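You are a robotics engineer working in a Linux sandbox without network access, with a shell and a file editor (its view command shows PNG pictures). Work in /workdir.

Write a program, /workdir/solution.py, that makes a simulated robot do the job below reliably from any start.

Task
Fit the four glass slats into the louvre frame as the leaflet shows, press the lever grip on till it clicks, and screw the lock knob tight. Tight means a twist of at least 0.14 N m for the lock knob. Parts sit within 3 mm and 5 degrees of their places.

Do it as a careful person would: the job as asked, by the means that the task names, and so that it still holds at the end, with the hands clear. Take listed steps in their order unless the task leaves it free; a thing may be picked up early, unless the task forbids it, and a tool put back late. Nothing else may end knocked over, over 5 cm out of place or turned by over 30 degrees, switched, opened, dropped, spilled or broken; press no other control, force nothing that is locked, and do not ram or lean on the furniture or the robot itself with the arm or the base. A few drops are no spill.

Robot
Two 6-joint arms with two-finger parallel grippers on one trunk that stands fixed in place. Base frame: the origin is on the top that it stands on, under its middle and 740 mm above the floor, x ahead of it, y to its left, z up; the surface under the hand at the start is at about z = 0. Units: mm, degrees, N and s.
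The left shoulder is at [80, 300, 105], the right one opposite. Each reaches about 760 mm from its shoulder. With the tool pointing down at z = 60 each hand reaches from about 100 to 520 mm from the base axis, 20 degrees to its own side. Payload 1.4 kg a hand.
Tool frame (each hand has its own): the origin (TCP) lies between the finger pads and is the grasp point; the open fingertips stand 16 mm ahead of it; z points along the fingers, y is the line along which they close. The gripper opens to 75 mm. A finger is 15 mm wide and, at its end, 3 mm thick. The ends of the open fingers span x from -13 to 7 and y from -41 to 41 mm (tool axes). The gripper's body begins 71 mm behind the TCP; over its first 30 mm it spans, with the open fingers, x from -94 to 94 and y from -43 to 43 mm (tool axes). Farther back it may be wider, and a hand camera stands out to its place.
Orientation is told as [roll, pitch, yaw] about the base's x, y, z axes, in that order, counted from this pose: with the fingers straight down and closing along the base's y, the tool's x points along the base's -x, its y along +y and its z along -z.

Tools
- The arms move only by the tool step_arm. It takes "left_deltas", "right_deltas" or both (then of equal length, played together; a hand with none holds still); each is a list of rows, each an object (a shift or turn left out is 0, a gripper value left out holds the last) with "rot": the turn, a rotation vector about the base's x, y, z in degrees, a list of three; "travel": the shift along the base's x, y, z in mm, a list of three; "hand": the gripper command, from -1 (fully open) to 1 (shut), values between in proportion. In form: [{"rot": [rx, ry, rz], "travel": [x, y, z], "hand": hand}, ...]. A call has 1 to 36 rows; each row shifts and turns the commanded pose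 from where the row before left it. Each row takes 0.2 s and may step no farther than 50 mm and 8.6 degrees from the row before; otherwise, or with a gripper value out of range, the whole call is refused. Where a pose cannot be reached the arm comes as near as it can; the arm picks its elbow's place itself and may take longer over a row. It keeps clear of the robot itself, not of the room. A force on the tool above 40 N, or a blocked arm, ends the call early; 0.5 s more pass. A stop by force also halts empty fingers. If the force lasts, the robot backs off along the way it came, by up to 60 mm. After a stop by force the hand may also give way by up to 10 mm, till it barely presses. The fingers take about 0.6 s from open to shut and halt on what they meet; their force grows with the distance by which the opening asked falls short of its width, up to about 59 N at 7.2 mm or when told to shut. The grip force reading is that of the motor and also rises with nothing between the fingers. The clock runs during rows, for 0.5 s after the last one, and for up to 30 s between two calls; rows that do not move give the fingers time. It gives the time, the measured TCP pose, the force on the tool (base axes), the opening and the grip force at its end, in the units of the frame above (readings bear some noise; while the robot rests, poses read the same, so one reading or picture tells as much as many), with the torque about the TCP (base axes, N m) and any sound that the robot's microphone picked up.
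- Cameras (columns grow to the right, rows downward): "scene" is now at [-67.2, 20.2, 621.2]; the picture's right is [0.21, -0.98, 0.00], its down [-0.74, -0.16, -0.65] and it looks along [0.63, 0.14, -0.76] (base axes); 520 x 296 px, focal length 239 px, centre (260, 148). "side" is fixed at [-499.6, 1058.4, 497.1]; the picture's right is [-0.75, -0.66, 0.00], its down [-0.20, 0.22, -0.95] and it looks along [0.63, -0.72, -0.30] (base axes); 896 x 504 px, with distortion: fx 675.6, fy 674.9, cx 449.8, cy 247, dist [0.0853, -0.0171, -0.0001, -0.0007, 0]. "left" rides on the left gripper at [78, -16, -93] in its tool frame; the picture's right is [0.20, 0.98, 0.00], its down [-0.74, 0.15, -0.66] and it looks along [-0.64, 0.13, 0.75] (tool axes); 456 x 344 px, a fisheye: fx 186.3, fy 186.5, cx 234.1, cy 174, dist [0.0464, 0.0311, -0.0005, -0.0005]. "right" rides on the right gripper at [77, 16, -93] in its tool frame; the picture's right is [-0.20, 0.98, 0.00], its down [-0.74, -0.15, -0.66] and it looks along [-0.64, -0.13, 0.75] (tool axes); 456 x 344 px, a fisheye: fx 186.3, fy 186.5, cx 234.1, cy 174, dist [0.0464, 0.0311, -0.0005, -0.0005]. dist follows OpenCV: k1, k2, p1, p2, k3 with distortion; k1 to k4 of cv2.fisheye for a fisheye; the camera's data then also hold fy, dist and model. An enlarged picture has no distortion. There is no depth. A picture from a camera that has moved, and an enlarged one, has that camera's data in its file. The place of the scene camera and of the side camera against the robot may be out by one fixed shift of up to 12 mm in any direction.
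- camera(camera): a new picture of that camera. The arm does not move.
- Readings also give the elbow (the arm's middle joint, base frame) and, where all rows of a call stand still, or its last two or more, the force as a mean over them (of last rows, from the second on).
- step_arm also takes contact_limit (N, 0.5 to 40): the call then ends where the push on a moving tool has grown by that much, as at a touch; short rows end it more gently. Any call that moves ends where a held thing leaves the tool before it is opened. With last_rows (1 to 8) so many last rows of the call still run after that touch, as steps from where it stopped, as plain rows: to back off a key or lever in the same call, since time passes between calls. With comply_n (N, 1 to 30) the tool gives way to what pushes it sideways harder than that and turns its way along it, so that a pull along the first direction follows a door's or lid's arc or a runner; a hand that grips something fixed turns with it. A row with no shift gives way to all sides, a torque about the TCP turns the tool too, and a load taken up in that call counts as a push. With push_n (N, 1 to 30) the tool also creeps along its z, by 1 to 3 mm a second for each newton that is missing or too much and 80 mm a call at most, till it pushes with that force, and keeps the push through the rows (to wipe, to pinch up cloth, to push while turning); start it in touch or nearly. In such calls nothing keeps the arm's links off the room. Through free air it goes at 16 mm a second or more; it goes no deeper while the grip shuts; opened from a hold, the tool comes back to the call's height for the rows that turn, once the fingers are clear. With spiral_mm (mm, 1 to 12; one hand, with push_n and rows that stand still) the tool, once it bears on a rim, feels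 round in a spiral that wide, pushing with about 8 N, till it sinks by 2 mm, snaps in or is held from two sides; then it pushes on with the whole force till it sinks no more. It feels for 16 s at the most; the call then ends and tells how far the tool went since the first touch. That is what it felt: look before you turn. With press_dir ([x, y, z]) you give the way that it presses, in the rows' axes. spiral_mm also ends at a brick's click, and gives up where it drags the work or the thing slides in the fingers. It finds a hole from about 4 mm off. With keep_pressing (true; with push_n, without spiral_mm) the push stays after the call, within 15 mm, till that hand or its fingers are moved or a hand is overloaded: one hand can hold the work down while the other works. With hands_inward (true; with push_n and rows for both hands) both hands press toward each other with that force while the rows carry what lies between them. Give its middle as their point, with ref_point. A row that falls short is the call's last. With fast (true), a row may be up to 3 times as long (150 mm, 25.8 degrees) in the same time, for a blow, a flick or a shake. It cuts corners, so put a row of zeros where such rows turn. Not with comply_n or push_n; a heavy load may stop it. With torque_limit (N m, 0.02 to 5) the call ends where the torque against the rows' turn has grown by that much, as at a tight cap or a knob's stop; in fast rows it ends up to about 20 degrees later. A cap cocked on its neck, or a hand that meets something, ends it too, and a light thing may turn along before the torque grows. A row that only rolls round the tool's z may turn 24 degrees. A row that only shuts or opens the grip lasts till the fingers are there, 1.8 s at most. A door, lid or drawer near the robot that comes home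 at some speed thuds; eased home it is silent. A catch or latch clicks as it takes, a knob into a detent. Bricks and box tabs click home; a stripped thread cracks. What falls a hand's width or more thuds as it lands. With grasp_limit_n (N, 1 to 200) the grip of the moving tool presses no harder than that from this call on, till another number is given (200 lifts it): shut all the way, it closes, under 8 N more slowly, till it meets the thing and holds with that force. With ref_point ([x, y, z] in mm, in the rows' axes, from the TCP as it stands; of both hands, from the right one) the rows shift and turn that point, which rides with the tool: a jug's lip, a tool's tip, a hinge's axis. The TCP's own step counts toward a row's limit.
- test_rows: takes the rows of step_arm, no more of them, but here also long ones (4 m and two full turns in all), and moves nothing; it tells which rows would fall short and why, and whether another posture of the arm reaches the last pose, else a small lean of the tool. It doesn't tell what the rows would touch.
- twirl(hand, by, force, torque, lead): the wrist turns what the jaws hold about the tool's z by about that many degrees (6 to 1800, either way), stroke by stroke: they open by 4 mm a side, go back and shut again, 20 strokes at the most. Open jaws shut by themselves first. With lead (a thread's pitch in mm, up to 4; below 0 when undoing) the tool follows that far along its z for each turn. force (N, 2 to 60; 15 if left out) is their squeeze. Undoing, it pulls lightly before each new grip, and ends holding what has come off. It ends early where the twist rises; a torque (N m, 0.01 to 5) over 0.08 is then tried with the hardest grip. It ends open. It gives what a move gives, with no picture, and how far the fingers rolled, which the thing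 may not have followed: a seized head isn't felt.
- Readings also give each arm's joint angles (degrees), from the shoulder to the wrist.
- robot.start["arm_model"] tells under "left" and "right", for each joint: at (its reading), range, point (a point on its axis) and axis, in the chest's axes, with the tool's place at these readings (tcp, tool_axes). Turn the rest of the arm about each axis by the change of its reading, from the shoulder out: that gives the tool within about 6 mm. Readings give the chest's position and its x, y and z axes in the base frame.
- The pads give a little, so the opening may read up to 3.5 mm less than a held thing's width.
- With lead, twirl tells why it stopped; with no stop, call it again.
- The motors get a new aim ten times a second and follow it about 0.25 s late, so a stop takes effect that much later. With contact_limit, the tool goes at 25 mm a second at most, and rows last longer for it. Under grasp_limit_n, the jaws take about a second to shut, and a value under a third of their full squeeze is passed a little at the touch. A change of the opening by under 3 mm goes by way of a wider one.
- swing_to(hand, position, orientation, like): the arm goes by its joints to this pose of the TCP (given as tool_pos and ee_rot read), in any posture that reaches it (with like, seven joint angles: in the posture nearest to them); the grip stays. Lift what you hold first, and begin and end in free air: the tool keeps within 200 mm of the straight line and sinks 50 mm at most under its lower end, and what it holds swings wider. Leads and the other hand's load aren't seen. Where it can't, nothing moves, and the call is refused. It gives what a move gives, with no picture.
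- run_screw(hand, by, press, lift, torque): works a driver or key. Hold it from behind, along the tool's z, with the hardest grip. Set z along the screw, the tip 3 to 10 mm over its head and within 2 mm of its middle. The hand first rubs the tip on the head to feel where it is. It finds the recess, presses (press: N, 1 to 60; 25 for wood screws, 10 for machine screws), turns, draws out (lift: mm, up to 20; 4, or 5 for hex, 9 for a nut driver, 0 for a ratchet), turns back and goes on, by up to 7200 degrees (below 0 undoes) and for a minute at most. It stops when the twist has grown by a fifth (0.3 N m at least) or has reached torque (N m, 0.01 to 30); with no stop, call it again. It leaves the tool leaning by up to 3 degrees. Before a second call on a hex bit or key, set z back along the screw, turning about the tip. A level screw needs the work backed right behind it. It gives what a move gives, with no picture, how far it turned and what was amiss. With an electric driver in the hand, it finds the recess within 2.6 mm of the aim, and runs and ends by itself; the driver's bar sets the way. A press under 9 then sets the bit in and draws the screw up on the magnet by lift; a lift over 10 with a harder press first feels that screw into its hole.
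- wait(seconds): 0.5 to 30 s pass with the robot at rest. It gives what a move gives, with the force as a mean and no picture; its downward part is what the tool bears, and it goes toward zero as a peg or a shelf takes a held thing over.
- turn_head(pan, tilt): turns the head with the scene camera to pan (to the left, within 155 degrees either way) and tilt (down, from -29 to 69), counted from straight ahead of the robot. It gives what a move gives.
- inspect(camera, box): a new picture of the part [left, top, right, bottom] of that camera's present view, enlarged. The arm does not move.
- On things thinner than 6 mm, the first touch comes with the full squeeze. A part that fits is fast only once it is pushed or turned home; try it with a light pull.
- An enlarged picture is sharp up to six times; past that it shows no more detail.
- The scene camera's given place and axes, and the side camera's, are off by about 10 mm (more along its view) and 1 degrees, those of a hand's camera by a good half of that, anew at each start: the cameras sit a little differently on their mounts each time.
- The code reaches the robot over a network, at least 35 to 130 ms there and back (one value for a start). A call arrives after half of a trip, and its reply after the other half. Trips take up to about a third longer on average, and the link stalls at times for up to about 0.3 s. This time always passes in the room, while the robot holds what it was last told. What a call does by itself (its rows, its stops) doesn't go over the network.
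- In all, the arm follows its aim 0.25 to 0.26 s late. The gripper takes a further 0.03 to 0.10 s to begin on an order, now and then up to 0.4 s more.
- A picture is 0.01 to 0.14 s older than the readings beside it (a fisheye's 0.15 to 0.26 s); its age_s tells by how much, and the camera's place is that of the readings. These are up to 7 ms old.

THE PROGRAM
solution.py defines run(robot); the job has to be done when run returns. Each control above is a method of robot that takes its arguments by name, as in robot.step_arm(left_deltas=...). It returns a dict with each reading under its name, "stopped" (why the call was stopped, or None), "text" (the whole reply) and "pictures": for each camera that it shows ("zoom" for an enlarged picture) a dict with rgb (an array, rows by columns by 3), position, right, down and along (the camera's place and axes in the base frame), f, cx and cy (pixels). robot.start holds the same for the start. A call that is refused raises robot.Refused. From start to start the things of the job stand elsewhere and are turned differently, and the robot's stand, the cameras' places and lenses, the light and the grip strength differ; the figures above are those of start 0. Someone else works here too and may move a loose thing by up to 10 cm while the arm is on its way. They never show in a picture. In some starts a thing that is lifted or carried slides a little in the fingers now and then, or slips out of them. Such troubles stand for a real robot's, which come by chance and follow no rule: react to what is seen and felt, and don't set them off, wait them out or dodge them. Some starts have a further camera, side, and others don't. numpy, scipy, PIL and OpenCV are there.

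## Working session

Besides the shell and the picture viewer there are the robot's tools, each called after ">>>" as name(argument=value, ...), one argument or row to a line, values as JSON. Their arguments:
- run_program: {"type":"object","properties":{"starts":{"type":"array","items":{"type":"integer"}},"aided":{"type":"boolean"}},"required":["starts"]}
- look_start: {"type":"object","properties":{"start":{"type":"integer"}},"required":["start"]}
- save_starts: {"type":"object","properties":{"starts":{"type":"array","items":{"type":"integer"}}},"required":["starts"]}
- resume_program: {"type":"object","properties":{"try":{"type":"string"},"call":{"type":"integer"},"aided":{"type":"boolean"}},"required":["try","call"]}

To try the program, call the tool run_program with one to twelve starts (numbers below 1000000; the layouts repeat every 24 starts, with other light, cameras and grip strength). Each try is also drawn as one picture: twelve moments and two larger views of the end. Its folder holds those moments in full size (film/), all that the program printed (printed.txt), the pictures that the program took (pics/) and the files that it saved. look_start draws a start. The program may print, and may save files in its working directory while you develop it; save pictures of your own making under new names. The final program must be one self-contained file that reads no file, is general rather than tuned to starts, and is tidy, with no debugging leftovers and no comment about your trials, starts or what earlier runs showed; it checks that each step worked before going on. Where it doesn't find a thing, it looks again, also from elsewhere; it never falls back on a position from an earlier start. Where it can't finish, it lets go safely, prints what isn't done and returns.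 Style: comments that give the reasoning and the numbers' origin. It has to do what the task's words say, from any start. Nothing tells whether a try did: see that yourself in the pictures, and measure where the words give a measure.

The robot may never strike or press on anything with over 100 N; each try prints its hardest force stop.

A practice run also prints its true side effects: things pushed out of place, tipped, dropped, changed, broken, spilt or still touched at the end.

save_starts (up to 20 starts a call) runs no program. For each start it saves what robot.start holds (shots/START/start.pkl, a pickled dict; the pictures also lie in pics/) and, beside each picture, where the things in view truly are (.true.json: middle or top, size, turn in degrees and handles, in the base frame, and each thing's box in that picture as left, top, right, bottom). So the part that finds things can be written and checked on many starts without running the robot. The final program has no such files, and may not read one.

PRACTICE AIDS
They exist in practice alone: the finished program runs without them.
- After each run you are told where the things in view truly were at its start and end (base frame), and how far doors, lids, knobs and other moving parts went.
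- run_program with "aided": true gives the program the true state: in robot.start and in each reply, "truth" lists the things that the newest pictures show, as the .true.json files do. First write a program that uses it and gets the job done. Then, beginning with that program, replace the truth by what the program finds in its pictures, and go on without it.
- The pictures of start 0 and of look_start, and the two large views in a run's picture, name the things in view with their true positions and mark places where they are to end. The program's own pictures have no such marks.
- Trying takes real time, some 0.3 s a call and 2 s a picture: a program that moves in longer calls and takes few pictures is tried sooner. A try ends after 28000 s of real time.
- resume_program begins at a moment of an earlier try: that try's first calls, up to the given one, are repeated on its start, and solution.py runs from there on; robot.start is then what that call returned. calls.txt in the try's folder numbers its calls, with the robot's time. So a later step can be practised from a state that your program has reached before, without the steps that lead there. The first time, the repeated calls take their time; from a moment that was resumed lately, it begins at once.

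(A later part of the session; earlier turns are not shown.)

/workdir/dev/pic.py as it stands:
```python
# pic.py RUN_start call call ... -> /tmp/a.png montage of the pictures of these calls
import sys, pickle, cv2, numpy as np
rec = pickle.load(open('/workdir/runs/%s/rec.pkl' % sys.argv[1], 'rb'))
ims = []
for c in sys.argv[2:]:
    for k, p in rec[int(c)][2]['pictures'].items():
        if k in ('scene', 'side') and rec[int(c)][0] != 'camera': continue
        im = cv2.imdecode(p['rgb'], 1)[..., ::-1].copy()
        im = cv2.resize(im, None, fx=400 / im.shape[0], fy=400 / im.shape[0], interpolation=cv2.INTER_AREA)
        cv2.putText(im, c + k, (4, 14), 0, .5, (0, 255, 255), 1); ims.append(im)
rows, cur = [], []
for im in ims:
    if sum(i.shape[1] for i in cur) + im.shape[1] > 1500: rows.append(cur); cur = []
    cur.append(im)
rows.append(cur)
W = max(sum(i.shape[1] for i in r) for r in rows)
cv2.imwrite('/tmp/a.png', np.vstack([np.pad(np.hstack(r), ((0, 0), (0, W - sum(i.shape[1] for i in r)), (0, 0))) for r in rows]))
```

```bash
cd /workdir && cat src/82_fetching.py
```

```text
# ---------------------------------------------------------------- fetching grip and knob

PINCH = shift(Z * 10)  # where a part's axis crosses the pads, in tool axes: 6 mm from their tips
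# How the tool may lean against the part's axis at the post. Without some lean the wrist's range ends
# before the hand is high enough for the grip; with a large offset in that joint, for the knob too.
WORKING_LEANS = {GRIP: (20, 30, 10, 45, 55, 60), KNOB: (0, 12)}
GRASP_HEIGHT = 3  # the middle of the knob's lobes, and near the grip's centre of gravity
# Held near its top, a part can be set down with more lean; the other heights serve in tight places.
SHIFTING_HEIGHTS = {GRIP: (11, 0, 17, -14), KNOB: (3, 6, 9, -1)}


def opening_for(part, at=np.eye(4), grasp=np.eye(4)):
    """Less for a part that lies: it can't topple, and the fingers have little choice of sides."""
    return part.span(grasp[:3, 1]) + (16 if abs(at[2, 2]) > 0.9 else 9)


def grasps_round(lean, height=GRASP_HEIGHT):
    """Tool poses in a part's axes, from all headings."""
    return np.array([tool_pose(Z * height, lean, yaw) @ inv(PINCH) for yaw in range(0, 360, 10)])


def grasps_by_the_ends():
    return np.array([turn(Z * yaw) @ turn(X * side) @ inv(PINCH) for yaw in range(0, 360, 10) for side in (90, -90)])


def easiest(arm, opening, poses, rise, obstacles):
    """The index of the tool pose that leaves most room, there and that much higher; None if none does."""
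    level = np.flatnonzero((abs(poses[:, 2, 1]) < 0.2) & (poses[:, 2, 2] < -0.3))  # the fingers close about level
    if not len(level):
        return None
    poses = np.array([poses[level], raised(poses[level], rise)])
    q = arm.joints_for(poses).reshape(2, -1, 6)
    spare = arm.leeway(q).min(0)
    usable = np.flatnonzero(spare > 0)
    if not len(usable):
        return None
    hull, poses = arm.hull(opening), poses[:, usable]
    floor = ("board", "table") if floor_under(apply(poses[0, 0], PINCH[:3, 3])) else ("table",)
    # The fingers may brush the floor and come close to the board's edge; the rest of the hand keeps away.
    room = np.min([clearance(hull, poses, [s for s in obstacles if s.material not in ("board", "table")]) - 4,
                   clearance(hull, poses, [s for s in obstacles if s.material not in floor]) - 1,
                   clearance(hull[hull[:, 2] < -20], poses, obstacles) - 8], 0).reshape(2, -1).min(0)
    strain = abs(q[0, usable, 4] - 90) / 10 + abs(q[0, usable, 5]) / 20
    comfort = np.where(room > 0, np.minimum(room, 12) + np.minimum(spare[usable], 8) - strain, -np.inf)
    return level[usable[comfort.argmax()]] if room.max() > 0 else None


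def plan_grasp(bench, arm, part, T, grasps, rise=HOVER):
    """The best of the grasps for the part at T, lifted so that the fingertips clear the floor; or None."""
    poses = T @ grasps
    lowest = (poses[:, 2, :3] @ np.transpose(FINGER_ENDS)).min(1) + poses[:, 2, 3]
    poses[:, 2, 3] += np.clip(floor_under(T[:3, 3]) + 2.5 - lowest, 0, 5)
    posts = FRAME[-4:]  # a part's own post is inside it
    obstacles = [solid for solid in bench.obstacles(part) if solid not in posts]
    index = easiest(arm, opening_for(part, T, grasps[0]), poses, rise, obstacles)
    return None if index is None else inv(T) @ poses[index]


def plan_post(bench, arm, part, lean):
    """The grasp from the best heading at the post."""
    return plan_grasp(bench, arm, part, part.seat, grasps_round(lean), rise=part.post_length + 12)


def plan_rest(bench, arm, part, grasp, tilt):
    """A free place on the table to set the part down at that tilt, for a better grasp; or None."""
    shoulder = apply(arm.base, arm.chain.points[0])[:2]
    # Beside the board, the frame stays in the camera's view. The arm is at its best 280 mm out.
    spots = [np.array([x, BOARD_Y[1] + gap]) for x in range(-130, 111, 30) for gap in (50, 90)]
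    spots = [s for s in spots if all(norm(s - T[:2, 3]) > 80 for p, T in bench.loose.items() if p is not part)]
    spots.sort(key=lambda s: abs(norm(s - shoulder) - 280) + s[1])
    R, spin = rot(Y * tilt), turn(-Z * heading_of(grasp[:3, 2]))  # it is tilted so that the hand leans less
    for spot in spots[:5]:
        rests = np.array([pose(rot(Z * yaw) @ R, [*spot, part.height(R)]) for yaw in range(0, 360, 10)])
        if tilt > 20:  # it has to be turned further, so the next grasp should gain 30 degrees
            either = grasps_round(tilt - 30)[0], turn(Z * 180) @ grasps_round(30 - tilt)[0]
            rests = rests[np.any([arm.spare(raised(rests @ after, HOVER)) > 0 for after in either], 0)]
        index = easiest(arm, opening_for(part), rests @ spin @ grasp, HOVER, bench.obstacles(part))
        if index is not None:
            return rests[index] @ spin


def plan_part(bench, part):
    """The arm, the grasp, and the pose to set the part down in; that is None if it can go to its post."""
    T = bench.loose[part]
    for arm, lean in itertools.product(bench.arms, WORKING_LEANS[part]):
        grasp = plan_grasp(bench, arm, part, T, grasps_round(lean))
        if grasp is not None and plan_post(bench, arm, part, lean) is not None:
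            return arm, grasp, None
    # It lies, or stands in a tight place, and has to be shifted first. Along a wall only its ends are free.
    leans = sorted(range(-175, 181, 5), key=abs)
    families = [{lean: grasps_round(lean, height) for lean in leans} for height in SHIFTING_HEIGHTS[part]]
    for family in families + [{90: grasps_by_the_ends()}]:
        plans = [(arm, lean, plan_grasp(bench, arm, part, T, family[lean])) for arm in bench.arms for lean in family]
        # Let go at up to 12 degrees, a part rights itself: the grip topples only at 25, the knob at 35.
        # A knob that is upside down has to go by its side, onto which it falls from under 120 degrees.
        for tilt, (arm, lean, grasp) in itertools.product(sorted(part.tilts + (6, 12, 100, 110)), plans):
            if grasp is not None and abs(abs(lean) - tilt) <= 60:
                rest = plan_rest(bench, arm, part, grasp, tilt)
                if rest is not None:
                    return arm, grasp, rest
    raise Trouble(f"no hand gets at the {part.name}")


def see_near(bench, arm, part, guess, covers):
    """The pose of a part that is about at the guess, or None. covers: ever wider priors, in tool axes."""
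    view, scenery = arm.close_up(guess[:3, 3], 34), bench.scenery(arm, part)
    best, found = 0.62, None
    for cover in covers:
        fit = Fit([view], part.looks, guess, in_own_axes(inv(arm.tool) @ guess, cover), scenery, 3)
        log("near", part.name, fit.T[:3, 3], step_between(guess, fit.T), fit.support, fit.count, np.sqrt(np.diag(fit.doubt)), true_of(part.name))  # DBG
        if fit.support > best and fit.count > 20:
            best, found = fit.support + 0.04, fit.T  # a later, wilder try has to be clearly better
        if best > 0.88:
            break
    # Its spin about its own axis does not show, so it keeps that of the guess.
    return None if found is None else pose(rot(least_turn(guess[:3, 2], found[:3, 2])) @ guess[:3, :3], found[:3, 3])


def see_held_part(bench, arm, part):
    """Look at the frame and at the part in the fingers, and note how it is held."""
    if abs(arm.width - part.span(arm.held[1, :3])) > 4:
        raise Trouble(f"the fingers do not hold the {part.name} as planned")
    bench.look(arm)
    T = see_near(bench, arm, part, arm.tool @ arm.held,
                 [spread((slide, 0.4, slide), (1, swing, 1)) for slide, swing in ((1, 2), (4, 8), (7, 20))])
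    if T is None:
        raise Trouble(f"the {part.name} is not seen in the fingers")
    arm.held = inv(arm.tool) @ T


def reach_for(bench, part):
    """Bring the open fingers round the part, following it if it has moved. Gives the plan."""
    for _ in range(6):
        if part not in bench.loose:
            survey(bench, part)
        planned, (arm, grasp, rest) = bench.loose[part], plan_part(bench, part)
        log("plan", part.name, arm.side, angle(-grasp[:3, 2], Z), arm.joints_for(planned @ grasp)[0], None if rest is None else (rest[:3, 3], angle(rest[:3, 2], Z)))  # DBG
        bench.ready(arm)
        arm.open(opening_for(part, planned))
        arm.travel(raised(planned @ grasp, HOVER), bench.obstacles())
        arm.settle(raised(planned @ grasp, HOVER), within=2)
        # This is the last look: lower down, the frame or the hand's shadow may hide the part.
        if look_for(bench, arm, part, bench.look(arm)):
            T = bench.loose[part]
            if norm(T[:3, 3] - planned[:3, 3]) < 9 and angle(T[:3, 2], planned[:3, 2]) < 12:
                arm.creep(raised(T @ grasp, HOVER - 10), pace=4, dwell=2)
                arm.settle(T @ grasp, within=1.2)
                return arm, grasp, rest
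    raise Trouble(f"the fingers don't get round the {part.name}")


def set_down(bench, arm, part, rest):
    arm.travel(raised(rest, HOVER) @ inv(arm.held), bench.obstacles())
    arm.settle(raised(rest, 12) @ inv(arm.held), within=1.5)
    with contextlib.suppress(Trouble):  # it can be set down unseen too
        see_held_part(bench, arm, part)
    arm.creep(raised(rest, -1) @ inv(arm.held))
    release(arm, arm.width + 17, 30)
    bench.loose[part] = rest
    look_for(bench, arm, part, bench.look(arm))


def fetch(bench, part):
    """Get the part into a grasp in which it can go on its post; gives the arm."""
    for _ in range(5):
        arm, grasp, rest = reach_for(bench, part)
        arm.shut()
        log("width", arm.width, arm.reply[arm.side + "_grip_force"])  # DBG
        bench.source = bench.loose.pop(part)
        middle = apply(inv(arm.tool), bench.source[:3, 3])
        arm.hold(part.body, pose(grasp[:3, :3].T, middle * [1, 0, 1]))  # the pads square it and centre it
        arm.rise(HOVER)
        see_held_part(bench, arm, part)
        if rest is None:
            return arm
        set_down(bench, arm, part, rest)
    raise Trouble(f"the {part.name} can't be stood upright")


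def line_up(bench, arm, part):
    """Hold the part 4 mm over its post. Gives its seat as turned to suit the arm."""
    lean = angle(arm.held[:3, 2], -Z)
    grasp = plan_post(bench, arm, part, min(WORKING_LEANS[part], key=lambda planned: abs(planned - lean)))
    if grasp is None:
        raise Trouble(f"the hand does not get the {part.name} to its post in this grasp")
    spin = rotvec((grasp @ arm.held)[:3, :3])
    seat = part.seat @ turn(Z * np.copysign(norm(spin), spin[2]))
    arm.travel(raised(seat, part.post_length + 14) @ inv(arm.held), bench.obstacles())
    for height in (10, 4, 4, 4, 4):
        above = raised(seat, part.post_length + height)
        arm.settle(above @ inv(arm.held), within=0.6 if height == 4 else 3)
        see_held_part(bench, arm, part)
        off = apply(inv(above) @ arm.tool @ arm.held, -Z * part.half)
        log("off", off[:2], step_between(above, arm.tool @ arm.held))  # DBG
        if height == 4 and norm(off[:2]) < 0.8:
            break
    return seat
```

```bash
cd /workdir && cat src/84_fastening.py src/90_run.py
```

```text
# ---------------------------------------------------------------- fastening grip and knob

THREAD, PITCH = 6.0, 1.0  # the knob slides down to 6 mm over its seat; from there an M6 thread takes it
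# The twist is read with up to 0.23 N m of the wrist's friction in it, so 0.4 makes sure of the 0.14 asked for.
TIGHT = 0.4
SNUG = 0.19  # while the knob runs freely, the twist reads 0.12 N m at most
LIGHT_GRIP = 24  # N; the pads then slip at about 0.35 N m, before the thread comes to harm


def put_on(bench, part, depth):
    """Fetch the part and slide it down its post till it is that far over its seat. Gives the arm, still holding it."""
    arm = fetch(bench, part)
    arm.heard = ""
    for _ in range(5):
        seat = line_up(bench, arm, part)
        for height in np.linspace(part.post_length - 4, depth - 1, int(part.post_length / 6)):
            if arm.creep(raised(seat, height) @ inv(arm.held), dwell=3)[2] > 4.5:
                break
        ease_down(arm, 3)
        see_held_part(bench, arm, part)
        mouth = apply(arm.tool @ arm.held, -Z * part.half) - apply(seat, -Z * part.half)
        log("mouth", mouth)  # DBG
        if mouth[2] < (depth + part.post_length) / 2 + 0.5 and norm(mouth[:2]) < 3:
            bench.fitted[part] = moved(part.body, seat)
            arm.hold()
            return arm
        arm.creep(raised(seat, part.post_length + 8) @ inv(arm.held), pace=4, dwell=0)
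    raise Trouble(f"the {part.name} does not slide onto its post")


def see_on_post(bench, arm, part, height):
    """The part's offset from its seat; it is expected about that far over it."""
    bench.look(arm)
    bench.fitted.pop(part, None)
    T = see_near(bench, arm, part, raised(part.seat, height), [spread((0.7, 0.7, 2), 0.7), spread((2, 2, 6), 3)])
    if T is None or norm(T[:2, 3] - part.seat[:2, 3]) > 3:
        raise Trouble(f"the {part.name} is not seen on its post")
    bench.fitted[part] = moved(part.body, T)
    return T[:3, 3] - part.seat[:3, 3]


def grasp_on_post(bench, part, height):
    """Take a fresh hold of a part that is on its post; gives the arm."""
    for lean, arm in itertools.product(WORKING_LEANS[part], bench.arms):
        grasp = plan_post(bench, arm, part, lean)
        if grasp is not None:
            bench.ready(arm)
            arm.open(opening_for(part))
            arm.travel(raised(part.seat @ grasp, part.post_length + 14), bench.obstacles())
            arm.settle(arm.goal, within=2)
            arm.settle(shift(see_on_post(bench, arm, part, height)) @ part.seat @ grasp, within=1)
            arm.shut()
            return arm
    raise Trouble(f"no hand gets at the {part.name} on its post")


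def fit_grip(bench):
    arm = grasp_on_post(bench, GRIP, 3) if GRIP in bench.fitted else put_on(bench, GRIP, 5)
    for force in (4, 8, 12, 18, 25):
        arm.bear(force=-Z * force)
        clicked = "snap" in arm.heard or "click" in arm.heard
        if clicked and force > 4:
            break
    release(arm, opening_for(GRIP), 30)
    if norm(see_on_post(bench, arm, GRIP, 0)) > (3 if clicked else 1.8):
        raise Trouble("the lever grip is not down on its pin")


def stroke_range(bench, arm):
    """The headings between which the hand can go round the knob: half a turn if there is room."""
    middle = arm.facing(STUD_FOOT) * arm.chain.axes[0, 2] + rotvec(arm.base[:3, :3])[2]
    hull, obstacles = arm.hull(opening_for(KNOB)), bench.obstacles(KNOB)
    for half, least in ((90, 0), (115, -OVERDRAFT)):
        yaws = middle + np.arange(-half, half + 1, 5)
        poses = np.array([round_knob(np.zeros(3), yaw) for yaw in yaws])
        free = (arm.spare(poses) > least) & (clearance(hull, poses, obstacles) > 2)
        longest = max((run[free[run]] for run in np.split(np.arange(len(yaws)), np.flatnonzero(~free))), key=len)
        if len(longest) > 18:  # a quarter turn will do
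            break
    if len(longest) < 7:
        raise Trouble("the hand has no room to turn the lock knob")
    return yaws[longest[-1]], yaws[longest[0]]


def round_knob(offset, yaw):
    """The tool's pose when it holds the knob at that offset from its seat."""
    return shift(offset) @ KNOB.seat @ tool_pose(Z * GRASP_HEIGHT, 0, yaw) @ inv(PINCH)


def swing(arm, offset, start, end, dwell=0):
    yaws = np.r_[np.linspace(start, end, int(abs(end - start) / 5.7) + 2)[1:], [end] * dwell]
    arm.play(arm.joints_for([round_knob(offset, yaw) for yaw in yaws]), tremble=True)


def stroke(arm, offset, first, last):
    """Turn the knob clockwise with a light grip. Gives the heading reached, and whether the knob resists."""
    arm.shut(LIGHT_GRIP)
    # Near its seat the twist is read every 17 degrees: turned much past the stop, the fingers slip off.
    yaws = np.linspace(first, last, int((first - last) / (17 if offset[2] < 2.6 else 91)) + 2)
    for start, end in zip(yaws, yaws[1:]):
        width = arm.width
        swing(arm, offset, start, end)
        log("stroke", end, offset, arm.force, arm.moment, arm.width, arm.q[5] - arm.wanted[5])  # DBG
        if arm.moment[2] > SNUG or arm.width > width + 0.8:  # slipping pads ride up on its corners
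            return end, True
    return last, False


def tighten(arm):
    """Twist ever harder with the full grip; tells whether the knob came to hold the twist."""
    arm.shut()
    held = 0
    for torque in np.linspace(0.5, 1.2, 15):  # about half of it arrives: pads and gears give
        arm.bear(torque=-Z * torque)
        held += arm.moment[2] > TIGHT
        if held == 2 or arm.moment[2] > 1.4 * TIGHT:
            return True
    return False


def fit_knob(bench):
    arm = grasp_on_post(bench, KNOB, THREAD / 2) if KNOB in bench.fitted else put_on(bench, KNOB, THREAD)
    first, last = stroke_range(bench, arm)
    middle, offset = (first + last) / 2, Z * THREAD / 2
    yaw = middle + rotvec(arm.goal[:3, :3] @ round_knob(offset, middle)[:3, :3].T)[2]
    log("strokes", first, last, yaw)  # DBG
    release(arm, opening_for(KNOB), 0)
    arm.creep(round_knob(Z * THREAD, yaw), pace=4, dwell=2)
    snug = False
    for count in range(int(2 * THREAD / PITCH * 360 / (first - last))):
        if count % 3 == 0 or snug:
            offset = see_on_post(bench, arm, KNOB, offset[2])
        swing(arm, offset, yaw, middle if snug else first, dwell=2)
        if snug:
            arm.settle(round_knob(offset, middle))
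            if tighten(arm):
                break
            yaw, snug = middle + rotvec(arm.tool[:3, :3] @ round_knob(offset, middle)[:3, :3].T)[2], False
            arm.bear()
        else:
            offset = offset - Z * min(PITCH * (first - last) / 360, offset[2])
            yaw, snug = stroke(arm, offset, first, last)
        arm.open(opening_for(KNOB))
    else:
        raise Trouble("the lock knob does not come tight")
    release(arm, opening_for(KNOB), 26)
    if norm(see_on_post(bench, arm, KNOB, offset[2])) > 2.8:
        raise Trouble("the lock knob is tight but not down on its seat")


# ---------------------------------------------------------------- the job

def recover(bench):
    """After trouble, get the busy hand empty and clear of the work."""
    arm = bench.busy
    if arm is None:
        return
    part = next((part for part in (GRIP, KNOB) if arm.body is part.body), None)
    if arm.body and arm.width > 1:
        return set_down(bench, arm, part, bench.source) if part else put_back_slat(bench, arm)
    last = arm.tool @ arm.held
    release(arm, np.clip(arm.width + 12, SLAT_OPENING, opening_for(KNOB)), HOVER)
    # A part that has left the fingers may have dropped onto its post.
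    if part and norm(last[:2, 3] - part.seat[:2, 3]) < 15:
        see_on_post(bench, arm, part, 5)
    elif part:
        look_for(bench, arm, part, bench.look(arm))


def attempt(bench, step, *details):
    """Tells whether the step worked."""
    try:
        step(bench, *details)
        return True
    except (Trouble, ValueError, cv2.error) as trouble:  # a useless picture may also upset the numerics
        print("Trouble:", trouble)
        log("TROUBLE", step.__name__, repr(trouble))  # DBG
        return False


def persist(bench, step, *details):
    """Try a step up to six times; tells whether it worked."""
    for count in range(1, 7):
        if attempt(bench, step, *details):
            return True
        clear = attempt(bench, recover) or attempt(bench, recover)
        if clear and count in (2, 4):
            attempt(bench, Bench.take_bearings)  # the frame itself may have been moved
    return False


def stand_back(bench):
    """Park with an empty hand. What can't be put back is lowered till something bears it."""
    if bench.holding:
        ease_down(bench.busy, 4)
        release(bench.busy, bench.busy.width + 20, HOVER)
    bench.park()


def run(robot):
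    bench = Bench(robot)
    steps = [(f"slat {number}", fit_slat, slot) for number, slot in enumerate(SLOTS, 1)]
    steps += [("the lever grip", fit_grip), ("the lock knob", fit_knob)]
    if persist(bench, Bench.begin):
        while steps and persist(bench, *steps[0][1:]):
            steps.pop(0)
    persist(bench, stand_back)
    print("Not done: " + ", ".join(step[0] for step in steps) if steps else "The louvre is assembled.")
```

```bash
cd /workdir && cat src/80_finding.py; python3 dev/pic.py 059_start244 20 26 31 36
```

```text
# ---------------------------------------------------------------- finding grip and knob

def floor_under(point):
    on_board = BOARD_X[0] < point[0] < BOARD_X[1] and BOARD_Y[0] < point[1] < BOARD_Y[1]
    return BOARD_TOP if on_board else 0.0


def in_own_axes(T, cover):
    """A covariance of steps along and about the frame axes, as one for nudge()."""
    R = np.kron(np.eye(2), T[:3, :3])
    return R.T @ cover @ R


def stands_out(part, view, scenery, step):
    """At every step-th pixel: how much it looks like the part (about 1) and not like wood (0).

    Also gives how far off the wood is there; NaN where something else is in the way.
    """
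    grid = np.mgrid[0:view.size[1]:step, 0:view.size[0]:step][::-1].transpose(1, 2, 0)
    index, distance = first_hit(scenery, view.at[:3, 3], view.rays(grid.reshape(-1, 2)) @ view.at[:3, :3].T)
    material = np.array([solid.material for solid in scenery] + ["room"])[index].reshape(grid.shape[:2])
    colours = np.log(cv2.GaussianBlur(view.rgb, (0, 0), 0.4 * step)[::step, ::step] + 10)
    contrast = np.full_like(colours, np.nan)
    for wood in ("board", "table"):
        there = (material == wood) & view.shows(grid)
        if there.any():
            contrast[there] = colours[there] - np.median(colours[there], 0)
    r, g, b = np.moveaxis(contrast, -1, 0)
    # The grip is darker and greyer than wood, whose shadows are darker but redder.
    # Brass has far less blue than wood, or else it glares.
    likeness = (b - 2 * r) / 1.2 if part is GRIP else (g - b + np.maximum(g, 0)) / 0.6
    return np.clip(likeness, 0, 1.1), distance.reshape(grid.shape[:2]) + 0 * r


def spots_like(part, view, scenery):
    """Points where the wide picture shows a patch of about the part's colour and size, the likeliest first."""
    likeness, distance = stands_out(part, view, scenery, 2)
    count, labels, _, middles = cv2.connectedComponentsWithStats((likeness > 0.65).astype(np.uint8))
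    spots = []
    for label in range(1, count):
        patch = labels == label
        far = np.median(distance[patch])
        size = patch.sum() * (2 * far / view.f[0]) ** 2 / (4 * part.radius * part.half)
        if 0.12 < size < 5:
            ray = view.at[:3, :3] @ view.rays(2 * middles[label])
            point = view.at[:3, 3] + ray * (far + 12 / ray[2])  # its middle is about 12 mm over the wood
            spots.append((likeness[patch].mean() - 0.15 * abs(np.log(size)), point))
    return [point for _, point in sorted(spots, key=lambda spot: -spot[0])[:3]]


def resting_guesses(part, view, scenery, near):
    """Poses at rest whose shadow picture covers the part's patch in a close-up, the best first."""
    step = 2
    likeness = stands_out(part, view, scenery, step)[0]
    # Wood in the hand's shadow lessens the contrast, so it is scaled to the strongest 2 % of the picture.
    strongest = max(np.percentile(np.nan_to_num(likeness), 98), 0.55)
    likeness = np.nan_to_num(likeness / strongest - 0.54).astype(np.float32)
    eye, guesses = view.at[:3, 3], []
    for tilt, floor in itertools.product(part.tilts, (0.0, BOARD_TOP)):
        for heading in range(0, 360, 10) if tilt % 180 else (0,):
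            R = rot(Z * heading) @ rot(Y * tilt)
            drop = floor + part.height(R) - eye[2]
            T = pose(R, eye + (near - eye) * drop / (near - eye)[2])
            outlines = [view.pixels(apply(T, corners)) / step for corners in part.corners]
            corner = np.vstack(outlines).min(0).round() - 1
            size = np.minimum(np.vstack(outlines).max(0) - corner + 3, len(likeness)).astype(int)
            shadow = np.zeros(size[::-1], np.float32)
            for outline in outlines:
                cv2.fillConvexPoly(shadow, cv2.convexHull(((outline - corner) * 16).astype(np.int32)), 1, shift=4)
            _, cover, _, place = cv2.minMaxLoc(cv2.matchTemplate(likeness, shadow, cv2.TM_CCORR))
            ray = view.at[:3, :3] @ view.rays(view.pixels(T[:3, 3]) + step * (place - corner))
            T = pose(R, eye + ray * drop / ray[2])
            if cover > 0.12 * shadow.sum() and floor_under(T[:3, 3]) == floor:
                guesses.append((cover, (tilt, floor), T))
    guesses.sort(key=lambda guess: -guess[0])
    distinct = []
    for cover, kind, T in guesses:
        if cover > 0.7 * guesses[0][0] and all(k != kind or angle(T[:3, 2], U[:3, 2]) > 120 for k, U in distinct):
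            distinct.append((kind, T))
    return [T for _, T in distinct]


def see_resting(part, view, scenery, near):
    """The part's pose from a close-up, or None."""
    fits = []
    for guess in resting_guesses(part, view, scenery, near):
        # Standing it is plumb. Lying it has any heading, and it may lean on the board's edge.
        turns = (0.5, 0.5, 0.1) if abs(guess[2, 2]) > 0.99 else (6, 6, 6) if part is KNOB else (2, 2, 5)
        prior = in_own_axes(guess, spread((1.5, 1.5, 0.4), turns))
        fits.append(Fit([view], part.looks, guess, prior, scenery, 3))
        log("rest", part.name, guess[:3, 3], guess[:3, 2], "->", fits[-1].T[:3, 3], fits[-1].T[:3, 2], fits[-1].support, fits[-1].count)  # DBG
    fits = [fit for fit in fits if fit.support > 0.62 and fit.count > 25]
    if not fits:
        return None
    T = max(fits, key=lambda fit: fit.count * (3 - 2 / fit.support)).T  # a miss weighs as two matches
    tilt = angle(T[:3, 2], Z)
    if not 10 < tilt < 170:
        return pose(rot(Y * 180 * (tilt > 90)), T[:3, 3])
    return pose(rot(Z * heading_of(T[:3, 2])) @ rot(Y * tilt), T[:3, 3])


def look_for(bench, arm, part, view):
    """Update the part's pose: from a close-up where it was last seen, or else where the wide view suggests."""
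    scenery = bench.scenery(arm, part)
    last = [bench.loose.pop(part)[:3, 3]] if part in bench.loose else []
    for point in last + spots_like(part, view, scenery):
        T = see_resting(part, arm.close_up(point, 42), scenery, point)
        if T is not None:
            log("seen", part.name, T[:3, 3], angle(T[:3, 2], Z), true_of(part.name))  # DBG
            bench.loose[part] = T
            return True
    return False


def survey(bench, wanted):
    """Look over the bench till that part is found: first beside the frame, where such parts are laid out."""
    stations = [(-20, 380, -10), (-20, 250, -32), (20, 290, 12), (-120, 450, -25), (0, 100, -15), (-200, 420, -32),
                (0, -80, -15), (-170, 0, -32), (0, -280, -15), (-170, -280, -32), (0, -450, -15)]
    for x, y, shoulder in stations:
        arm = bench.overlook(x, y, shoulder)
        view = bench.look(arm)
        for part in (GRIP, KNOB):
            if part not in bench.fitted and part not in bench.loose:
                look_for(bench, arm, part, view)
        # The other part may be in the hand's way, so it is sought too, but only close by.
        other = KNOB if wanted is GRIP else GRIP
        if wanted in bench.loose and (other in {**bench.loose, **bench.fitted} or (x, y, shoulder) in stations[2:]):
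            return
    raise Trouble(f"the {wanted.name} is not in sight")
```

View /tmp/a.png

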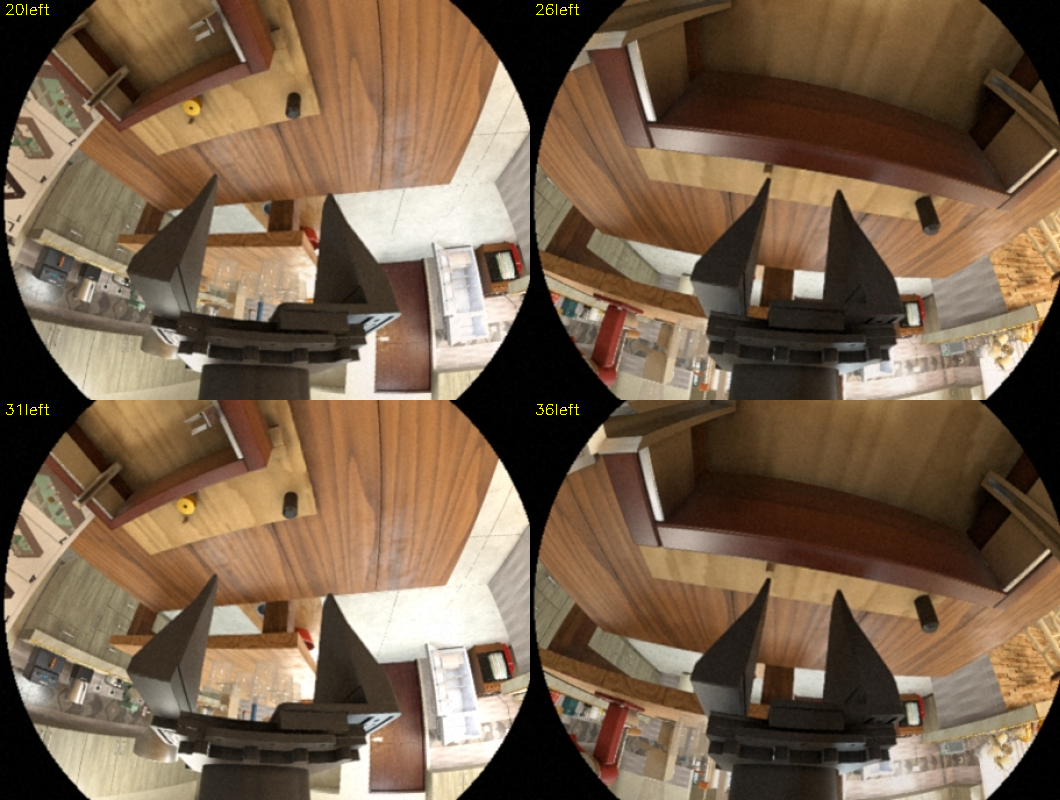

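```bash
cd /workdir && cat src/50_arm.py src/60_bench.py; grep -n "def first_hit" -A22 src/*.py; grep -n "def clearance" -A16 src/*.py
```

```text
# A joint sticks until its command is 0.5 to 1 degree away. A command that trembles by these
# amounts, row by row, just breaks the friction: the tool then shakes by about 1 mm, but follows
# to 0.5 mm. Shoulder and elbow go opposite ways so that their shaking partly cancels.
TREMBLE = np.array([0.95, 1.9, -1.7, 1.45, 1.35, 1.35])
SHOULDER_TREMBLE = 1.4  # more by this times the sine of its angle, since its friction grows with the load
PACE = np.array([2.2, 2.2, 2.5, 3.5, 3.5, 4.5])  # degrees a row in free air: about 80 mm/s at the tool
STIFFNESS = np.radians([80, 80, 80, 10, 10, 10])  # N m a degree, from the torque read against a joint's lag
REACH_MARGIN = np.array([6, 6, 16, 5, 12, 6])  # degrees kept from the joints' ends in planning
OVERDRAFT = 3  # so much of that may be used where nothing else serves; the rest is needed for the tremble


def ease(count):
    return (1 - np.cos(np.pi * np.arange(1, count + 1) / count)) / 2


class Arm:
    """One arm with its camera. It takes and tells true poses in frame axes.

    How its readings err is learnt from every picture of the frame, with a Kalman filter. The
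    errors are: a nudge of the frame's place, an offset of each joint and a nudge of the tool.
    """

    def __init__(self, robot, side):
        self.robot, self.side = robot, side
        self.chain = Chain(robot.start["arm_model"][side], robot.start["chest position"])
        self.stand_at(np.eye(4))
        self.heard = ""  # the sounds since this was last cleared
        self.read(robot.start)
        self.lens = View(robot.start["pictures"][side])
        self.mount = inv(self.told) @ self.lens.told  # the camera in tool axes
        self.aim = self.told  # the commanded pose, on which the next row builds
        self.wanted = self.q  # the joint angles that are meant by it
        self.strain = 0  # how far past them the joints are commanded in order to bear on something
        self.lead = np.zeros(6)  # what is added to them against the sag that isn't foreseen
        self.hold()

    def stand_at(self, base):
        """Note the base's pose in frame axes, and forget what was learnt of the errors."""
        self.base, self.errors, self.calibrated = base, np.zeros(18), False
        self.doubt = np.diag(np.r_[10, 10, 2, 0.1, 0.1, 1.5, [1.5] * 6, [1.0] * 3, [0.4] * 3] ** 2)

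    def hold(self, body=(), held=np.eye(4), weight=0.0):
        """Note what the fingers have: its solids, its pose in tool axes and its weight."""
        self.body, self.held, self.weight = body, held, weight

    # -- where it is

    def read(self, reply):
        self.told = pose(Rotation.from_euler("xyz", reply[self.side + "_ee_rot"], degrees=True).as_matrix() @ DOWN,
                         reply[self.side + "_tool_pos"])
        self.q = np.array(reply[self.side + "_joint angles"])[Chain.USED]
        # Joint angles are told to 0.1 degree, the tool's place to 0.1 mm: together they are finer.
        T, slopes = self.chain.forward(self.q)
        miss = np.r_[self.told[:3, 3] - T[:3, 3], rotvec(self.told[:3, :3] @ T[:3, :3].T)]
        self.q = self.q + np.linalg.solve(slopes.T @ slopes + 4 * np.eye(6), slopes.T @ miss)
        self.width, self.force, self.moment = (reply[self.side + key] for key in ("_width", "_ft_force", "_moment"))
        self.heard += str(reply.get("heard") or "")
        self.reply = reply

    def tool_at(self, q, errors=None):
        errors = self.errors if errors is None else errors
        reached = nudge(np.eye(4), errors[:6]) @ self.base @ self.chain.forward(q + errors[6:12])[0]
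        return nudge(reached, errors[12:])

    def joints_for(self, poses):
        base, tool = nudge(np.eye(4), self.errors[:6]) @ self.base, nudge(np.eye(4), self.errors[12:])
        return self.chain.inverse(inv(base) @ np.array(poses) @ inv(tool)) - self.errors[6:12]

    def leeway(self, q):
        """Degrees left of the joints' planning range; 3 mm of room to the arm's own shoulder count as one.

        By test_rows, the robot keeps the hand's middle 118 mm and its camera 65 mm from the shoulder's middle.
        """
        middles = self.chain.forward(q)[0][..., :3, :] @ np.c_[[-40, 0, -56, 1], [83, 1.3 * self.mount[1, 3], -110, 1]]
        out = norm(middles[..., :2, :] - self.chain.points[0, :2, None], axis=-2)
        room = np.hypot(out - 20, middles[..., 2, :] - self.chain.points[1, 2]) - [118, 65]
        return np.fmin(self.chain.margin(q, REACH_MARGIN), (room.min(-1) - 10) / 3)

    def spare(self, poses):
        return self.leeway(self.joints_for(poses))

    def facing(self, point):
        """The first joint's angle at which the arm points there."""
        heading = heading_of(apply(inv(self.base), point) - self.chain.points[0])
        return np.clip(heading, -110, 110) * self.chain.axes[0, 2]

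    @property
    def tool(self):
        return self.tool_at(self.q)

    @property
    def goal(self):
        return self.tool_at(self.wanted)

    def hand(self):
        """The solids of the hand that its own camera may see."""
        return moved(fingers(self.width) + knuckles(self.width) + [PALM], self.tool)

    def hull(self, width):
        """Points on the hand and its camera, in tool axes."""
        y = np.sign(self.mount[1, 3]) * 16
        camera = block("finger", (66, 100), (y - 16, y + 16), (-120, -82))
        bracket = block("finger", (8, 66), (y - 16, y + 16), (-110, -78))
        return wireframe(fingers(width) + knuckles(width) + [PALM, WRIST, camera, bracket], 16)

    # -- seeing

    def picture(self, box=None):
        if box is None:
            view = View(self.robot.camera(camera=self.side)["pictures"][self.side])
        else:
            view = View(self.robot.inspect(camera=self.side, box=[int(v) for v in box])["pictures"]["zoom"])
        view.at = self.tool @ self.mount
        return view

    def close_up(self, point, radius):
        """An enlarged picture of a ball of that radius, at 0.4 mm a pixel: as fine as the shapes are known."""
        seen = apply(inv(self.tool @ self.mount), point)
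        half = round(np.clip(self.lens.f[0] * radius / norm(seen), 16, 120))
        middle = np.clip(self.lens.project(seen).round(), half + 1, self.lens.size - half - 1)
        return self.picture([*(middle - half), *(middle + half)]).shrink(int(2 * radius / 0.4))

    def find_mount(self):
        """Measure where the camera sits, from the fingers' outline at two openings."""
        shots = []
        for width in (75, 8):
            self.open(width)
            shots.append((self.picture([134, 90, 334, 270]), self.width))
        for depth in (0, 9, -9):  # the mount errs most along the view
            mount, doubt, support = nudge(self.mount, np.r_[0, 0, depth, 0, 0, 0]), spread((4, 4, 7), 0.35), []
            for view, width in shots:
                view.at = mount
                mount, fit = locate(view, fingers(width), doubt, knuckles(width) + [PALM])
                doubt = fit.doubt + spread(0.15, 0.02)
                support.append(fit.support)
            log("mount", self.side, step_between(self.mount, mount), support)  # DBG
            if min(support) > 0.6:
                self.mount = mount
                return
        raise Trouble(f"the {self.side} camera does not show its fingers clearly")

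    def look(self, landmarks, others):
        """Take a picture and learn from the landmarks in it where the tool is. None if they aren't recognised."""
        view = self.picture()

        def camera(errors):
            return self.tool_at(self.q, errors) @ self.mount

        # Between looks the gears' play (0.1 degree) is taken up anew, and the frame may shift.
        self.doubt = self.doubt + np.diag(np.r_[0.3, 0.3, 0.1, 0, 0, 0.05, [0.12] * 6, [0] * 6] ** 2)
        slopes = np.stack([step_between(view.at, camera(self.errors + step)) / 0.01
                           for step in 0.01 * np.eye(18)], 1)
        prior, expected = slopes @ self.doubt @ slopes.T, view.at
        for wider in (1, 3):
            view.at = expected
            seen, fit = locate(view, landmarks, prior * wider ** 2, others, self.hand())
            log("look", self.side, step_between(expected, seen), fit.support, fit.count, np.sqrt(np.diag(fit.doubt)))  # DBG
            if fit.support > 0.64 and fit.count > 40:
                break
        else:
            return None
        gain = self.doubt @ slopes.T @ np.linalg.inv(prior)
        for _ in range(3):
            self.errors = self.errors + gain @ step_between(camera(self.errors), seen)
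        self.doubt = wider ** 2 * (self.doubt - gain @ prior @ gain.T) + gain @ fit.doubt @ gain.T
        view.at = camera(self.errors)
        return view

    # -- moving

    def send(self, rows, **options):
        try:
            self.read(self.robot.step_arm(**{self.side + "_deltas": rows}, **options))
            if self.reply["stopped"]:
                trouble = Trouble(f"the {self.side} arm {self.reply['stopped']}")
            elif "short by" in self.reply["text"]:
                trouble = Shortfall(f"the {self.side} arm fell short of its aim")
            else:
                return
        except self.robot.Refused as refusal:
            trouble = Trouble(f"the {self.side} arm refused: {refusal}")
        self.take_over()
        raise trouble

    def take_over(self):
        """After a stop the command is not known exactly; a swing to where the tool stands sets it anew."""
        self.aim, self.wanted, self.strain = self.told, self.q, 0
        position, orientation, like = (list(self.reply[self.side + key])
                                       for key in ("_tool_pos", "_ee_rot", "_joint angles"))
        with contextlib.suppress(self.robot.Refused):
            self.read(self.robot.swing_to(hand=self.side, position=position, orientation=orientation, like=like))

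    def sag(self, path):
        """By how much the joints give way to the load, and to about 0.7 N at the wrist that the motors overlook."""
        T, slopes = self.chain.forward(path)
        lever = T[:, :3, :3] @ (0.7 * np.array([-44, 0, -170]) + self.weight * self.held[:3, 3])
        torques = np.einsum("nk,nkj->nj", np.cross(lever, -Z), slopes[:, 3:])
        return (torques - (0.7 + self.weight) * np.degrees(slopes[:, 2])) / 1000 / STIFFNESS

    def play(self, path, tremble=False):
        """Go through joint angles, one to a row."""
        commands = path + self.lead - self.sag(path)
        size = TREMBLE + np.outer(np.sin(np.radians(commands[:, 1])), np.eye(6)[1] * SHOULDER_TREMBLE)
        shake = tremble * size * (-1) ** np.arange(len(path))[::-1, None]
        # The last row stands still, so that the next picture, which is 0.25 s old, shows the arm at rest.
        commands = np.vstack([commands + shake] + [commands[-1]] * (1 + tremble))
        aims = self.chain.forward(np.clip(commands, self.chain.low + 0.5, self.chain.high - 0.5))[0]
        rows = []
        for aim in aims:
            travel, spin = aim[:3, 3] - self.aim[:3, 3], rotvec(aim[:3, :3] @ self.aim[:3, :3].T)
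            parts = int(max(norm(travel) / 49, norm(spin) / 8.5)) + 1
            rows += [{"travel": (travel / parts).tolist(), "rot": (spin / parts).tolist()}] * parts
            self.aim = aim
        self.wanted, self.strain = path[-1], 0
        for start in range(0, len(rows), 36):
            self.send(rows[start:start + 36])

    def line_to(self, goal, pace, gently=True):
        start = self.goal
        travel, spin = goal[:3, 3] - start[:3, 3], rotvec(goal[:3, :3] @ start[:3, :3].T)
        count = int(max(norm(travel), 4 * norm(spin)) / pace) + 1
        parts = ease(count) if gently else np.arange(1, count + 1) / count
        path = self.joints_for([pose(rot(spin * t) @ start[:3, :3], start[:3, 3] + travel * t) for t in parts])
        if self.chain.margin(path[-1]) < 0 or np.isnan(path).any():
            raise Trouble(f"the {self.side} arm does not reach {goal[:3, 3].round()}")
        return path

    def move(self, goal, pace=12):
        """In a straight line, at so many mm a row; it ends up to 8 mm short."""
        self.play(self.line_to(goal, pace))

    def creep(self, goal, pace=2.5, dwell=6):
        """Slowly and exactly. Gives by how much the tool stays off the goal."""
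        path = self.line_to(goal, pace, gently=False)
        with contextlib.suppress(Shortfall):
            self.play(np.vstack([path] + [path[-1]] * dwell), tremble=True)
        log("creep", goal[:3, 3], self.tool[:3, 3] - goal[:3, 3], self.q - self.wanted, self.force)  # DBG
        return self.tool[:3, 3] - goal[:3, 3]

    def settle(self, goal, within=0.8):
        """Creep to a goal in free air, and learn the sag there. Height counts less, as it matters less."""
        for gain in (0.55, 0.4, 0.3, 0.25):
            miss = norm(self.creep(goal, pace=4, dwell=9) * [1, 1, 0.3])
            if miss < within and norm(step_between(goal, self.tool)[3:]) < 0.6 * within:
                return
            if norm(self.force + Z * self.weight) > 8:  # in free air it reads 5 N at most
                return
            # Each try also errs at random by 1 mm of reach. With the elbow nearly straight
            # that is several degrees, which must not be taken for sag.
            calm = min((self.q[2] - self.chain.low[2]) / 70, 1) ** 2
            self.lead = np.clip(self.lead + gain * (self.wanted - self.q) * [1, calm, calm, calm, 1, 1], -2, 2)
        if miss > 7:
            raise Trouble(f"the {self.side} hand stays {miss:.0f} mm off its goal")

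    def bear(self, force=(0, 0, 0), torque=(0, 0, 0)):
        """Bear on what the tool touches, by commanding each soft joint just far enough past where it stands."""
        load = np.r_[np.degrees(force) / 1000, torque] @ self.chain.forward(self.q)[1]
        with contextlib.suppress(Shortfall):
            ramp = np.linspace(self.wanted + self.strain, self.q + load / STIFFNESS, 5)
            self.play(ramp[[1, 2, 3, 4, 4, 4, 4]], tremble=True)
            self.wanted, self.strain = self.q, self.wanted - self.q
        log("bear", force, torque, self.tool[:3, 3], self.q[5], self.force, self.moment)  # DBG

    def route(self, end, points, obstacles):
        """A path through joint space that keeps the points (tool axes) clear; None if there is none.

        Shoulder or elbow may be raised after the start and before the end.
        """
        lifts = [np.zeros(6)] + [-size * np.eye(6)[joint] for size in (5, 10, 16, 24, 36) for joint in (1, 2)]
        ends = np.array([self.wanted, end])
        needed = clearance(points, self.tool_at(ends), obstacles) - 2
        for first, second in sorted(itertools.product(lifts, lifts), key=lambda pair: -np.sum(pair)):
            corners = np.array([ends[0], ends[0] + first, end + second, end])
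            if self.chain.margin(corners).min() < min(3, self.chain.margin(ends).min()):
                continue
            path = np.vstack([a + np.outer(ease(int((abs(b - a) / PACE).max()) + 1), b - a)
                              for a, b in zip(corners, corners[1:])])
            poses = self.tool_at(path)
            # Near its ends the path may be as close as they are; it has to gain 1 mm in 4 from there.
            away = norm(poses[:, None, :3, 3] - self.tool_at(ends)[:, :3, 3], axis=-1)
            if (clearance(points, poses, obstacles) > np.minimum((needed + away / 4).min(1), 22)).all():
                return path

    def travel(self, goal, obstacles):
        """Go round the obstacles to a pose or to joint angles."""
        end = self.joints_for(goal)[0] if np.ndim(goal) == 2 else goal
        points = np.vstack([self.hull(self.width)] + [wireframe([solid]) for solid in moved(self.body, self.held)])
        for room in (1, 22):
            for _ in range(6):  # out of a channel, off a post or from between things the only way is up
                if clearance(points, self.goal, obstacles) < room:
                    self.rise(20)
            path = self.route(end, points, obstacles) if self.chain.margin(end) > 0 else None
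            if path is not None:
                self.lead = self.lead / 2  # it was learnt in another posture
                return self.play(path)
        raise Trouble(f"the {self.side} arm has no clear way")

    def rise(self, mm):
        """Straight up, as far as the arm gets."""
        heights = [height for height in np.linspace(0, mm, 9) if self.spare(raised(self.goal, height)) > -OVERDRAFT]
        self.creep(raised(self.goal, max(heights, default=0)), pace=5, dwell=0)

    def open(self, width):
        self.hold()
        self.send([{"hand": 1 - width / 37.5}, {}])

    def shut(self, force=200):
        self.send([{"hand": 1.0}, {}], grasp_limit_n=force)


# ---------------------------------------------------------------- the bench

class Bench:
    """Both arms, and what is known to stand where."""

    def __init__(self, robot):
        self.robot = robot
        self.arms = [Arm(robot, side) for side in ("left", "right")]
        self.racked = dict(GROOVES)  # those that are taken to have a slat
        self.fitted = {}  # slot or part: its solids in the frame
        self.loose = {}  # part: the pose at which it was last seen
        self.fallen = []  # the solids of a slat that has fallen
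        self.source = None  # the pose from which the thing in the hand was taken
        self.busy = None  # the arm that is out of its parking place

    @property
    def holding(self):
        return bool(self.busy and self.busy.body)

    def note_slat(self, y):
        if y in SLOTS:
            self.fitted[y] = moved(SLAT, SEATS[y])
        else:
            self.racked[y] = GROOVES[y]

    def things(self, but=None):
        """Everything but the frame itself and one part or slat ("fallen", or the y of its groove or slot)."""
        solids = [SLAT[0].moved(T) for y, T in self.racked.items() if y != but]
        solids += self.fallen if but != "fallen" else []
        solids += [solid for name, body in self.fitted.items() if name != but for solid in body]
        solids += [solid for part, T in self.loose.items() if part != but for solid in moved(part.body, T)]
        return FITTINGS + [TABLE] + solids

    def obstacles(self, but=None):
        shoulders = [lathe("vague", [(55, 0), (55, 160)], apply(arm.base, arm.chain.points[0]), 8) for arm in self.arms]
        return FRAME + [GROUND, LEAFLET] + shoulders + self.things(but)

    def scenery(self, arm, but=None):
        return FRAME + self.things(but) + arm.hand()

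    @staticmethod
    def parking(arm):
        """Turned to its own side, 200 mm over the table, with the elbow out of the other arm's way."""
        return np.array([-58.0, 4, 80, 84, 90, 0])

    def begin(self):
        for arm in self.arms:
            # A hand may start low among the parts. Straight up it gets only with some lean.
            wrist = apply(arm.goal, [-44, 0, 0]) - arm.chain.points[0]
            outward = turn(20 * unit(np.cross(wrist, Z)), arm.goal[:3, 3])
            arm.move(shift(Z * max(195 - arm.goal[2, 3], 0)) @ outward @ arm.goal)
            arm.travel(self.parking(arm), [GROUND.moved(shift(Z * 140))])
        self.take_bearings()

    def take_bearings(self):
        self.park()
        base = self.find_frame()
        for arm in self.arms:
            arm.stand_at(base)
        self.loose = {}

    def find_frame(self):
        """The base in frame axes, to about 20 mm, from the head camera."""
        body = FRAME + [solid for solid in self.things() if solid.material == "glass"]
        so_far = [inv(arm.base) for arm in self.arms[:1] if arm.base[:3, 3].any()]
        for pan, tilt in ((12, 52), (-15, 52), (40, 52), (0, 40), (-40, 52)):
            self.robot.turn_head(pan=pan, tilt=tilt)
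            view = View(self.robot.camera(camera="scene")["pictures"]["scene"])
            view.at = view.told
            for guess in so_far + frame_guesses(view):
                for prior in (spread(14, (1, 1, 4)), spread(5, 1)):
                    fit = Fit([view], body, guess, prior, moved(FITTINGS + [TABLE], guess), 3)
                    guess = fit.T
                log("frame", guess[:3, 3], fit.support)  # DBG
                if fit.support > 0.7 and fit.count > 100:
                    return inv(pose(rot(Z * rotvec(guess[:3, :3])[2]), guess[:3, 3] * [1, 1, 0]))
        raise Trouble("the louvre frame is not in sight")

    def park(self):
        if self.busy:
            self.busy.travel(self.parking(self.busy), self.obstacles())
            self.busy = None

    def ready(self, arm):
        if self.busy is not arm:
            self.park()
            self.busy = arm
        if not arm.calibrated:
            self.calibrate(arm)

    def calibrate(self, arm):
        """Measure the camera's mount, then the joints' offsets from several views of the frame."""
        arm.find_mount()
        heading, seen = arm.facing([0, -50, 0]), 0
        for swing, shoulder, bend, tilt, roll in ((0, -10, 75, 90, 0), (-10, 5, 70, 105, 25), (10, -15, 80, 78, -20),
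                                                  (-15, 0, 60, 90, 0), (15, 10, 70, 90, 15), (0, -20, 60, 90, -30)):
            arm.travel(np.array([heading + swing, shoulder, 82 - shoulder, bend, tilt, roll]), self.obstacles())
            seen += arm.look(FRAME, self.things()) is not None
            if seen == 3:
                arm.calibrated = True
                return
        raise Trouble(f"the {arm.side} camera does not recognise the frame")

    def overlook(self, x, y, shoulder=None, swing=0):
        """Bring a hand, wide open, to where its camera looks down on that place; gives its arm."""
        reach = {arm: norm(apply(arm.base, arm.chain.points[0])[:2] - [x, y]) for arm in self.arms}
        # An arm that has its bearings is worth a longer reach: a fallen slat may hide the frame from the other.
        arm = min(reach, key=lambda arm: reach[arm] - 250 * arm.calibrated)
        if shoulder is None:  # upright, the camera sees best 230 mm out; each degree adds 4.4 mm
            shoulder = np.clip((reach[arm] - 230) / 4.4, -30, 30)
        self.ready(arm)
        arm.open(75)
        # The forearm is kept level, so the fingers stay 160 mm or more over the table.
        arm.travel(np.array([arm.facing([x, y, 0]) + swing, shoulder, 82 - shoulder, 80, 90, 0]), self.obstacles())
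        return arm

    def look(self, arm):
        """A picture that tells the arm anew where it is. Slats that are in make up for what they hide."""
        slats = [solid for slot in SLOTS for solid in self.fitted.get(slot, [])]
        others = self.things() + moved(arm.body, arm.tool @ arm.held)
        return (arm.look(FRAME + slats, [solid for solid in others if solid not in slats])
                or arm.look(FRAME, others) or arm.picture())


src/10_geometry.py:178:def first_hit(solids, eye, rays):
src/10_geometry.py-179-    """For each ray the index of the solid that it meets first (-1: none), and how far off."""
src/10_geometry.py-180-    reach = np.array([solid.hit(eye, rays) for solid in solids])
src/10_geometry.py-181-    nearest = reach.min(0)
src/10_geometry.py-182-    return np.where(np.isfinite(nearest), reach.argmin(0), -1), nearest
src/10_geometry.py-183-
src/10_geometry.py-184-
src/10_geometry.py:171:def clearance(points, poses, solids):
src/10_geometry.py-172-    """For each pose the least distance of the points that it carries from the solids."""
src/10_geometry.py-173-    poses = np.reshape(poses, (-1, 4, 4))
src/10_geometry.py-174-    placed = points @ poses[:, :3, :3].swapaxes(1, 2) + poses[:, None, :3, 3]
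src/10_geometry.py-175-    return np.min([solid.distance(placed).min(1) for solid in solids], 0)
src/10_geometry.py-176-
src/10_geometry.py-177-
src/10_geometry.py-178-def first_hit(solids, eye, rays):
src/10_geometry.py-179-    """For each ray the index of the solid that it meets first (-1: none), and how far off."""
src/10_geometry.py-180-    reach = np.array([solid.hit(eye, rays) for solid in solids])
src/10_geometry.py-181-    nearest = reach.min(0)
src/10_geometry.py-182-    return np.where(np.isfinite(nearest), reach.argmin(0), -1), nearest
src/10_geometry.py-183-
src/10_geometry.py-184-
```

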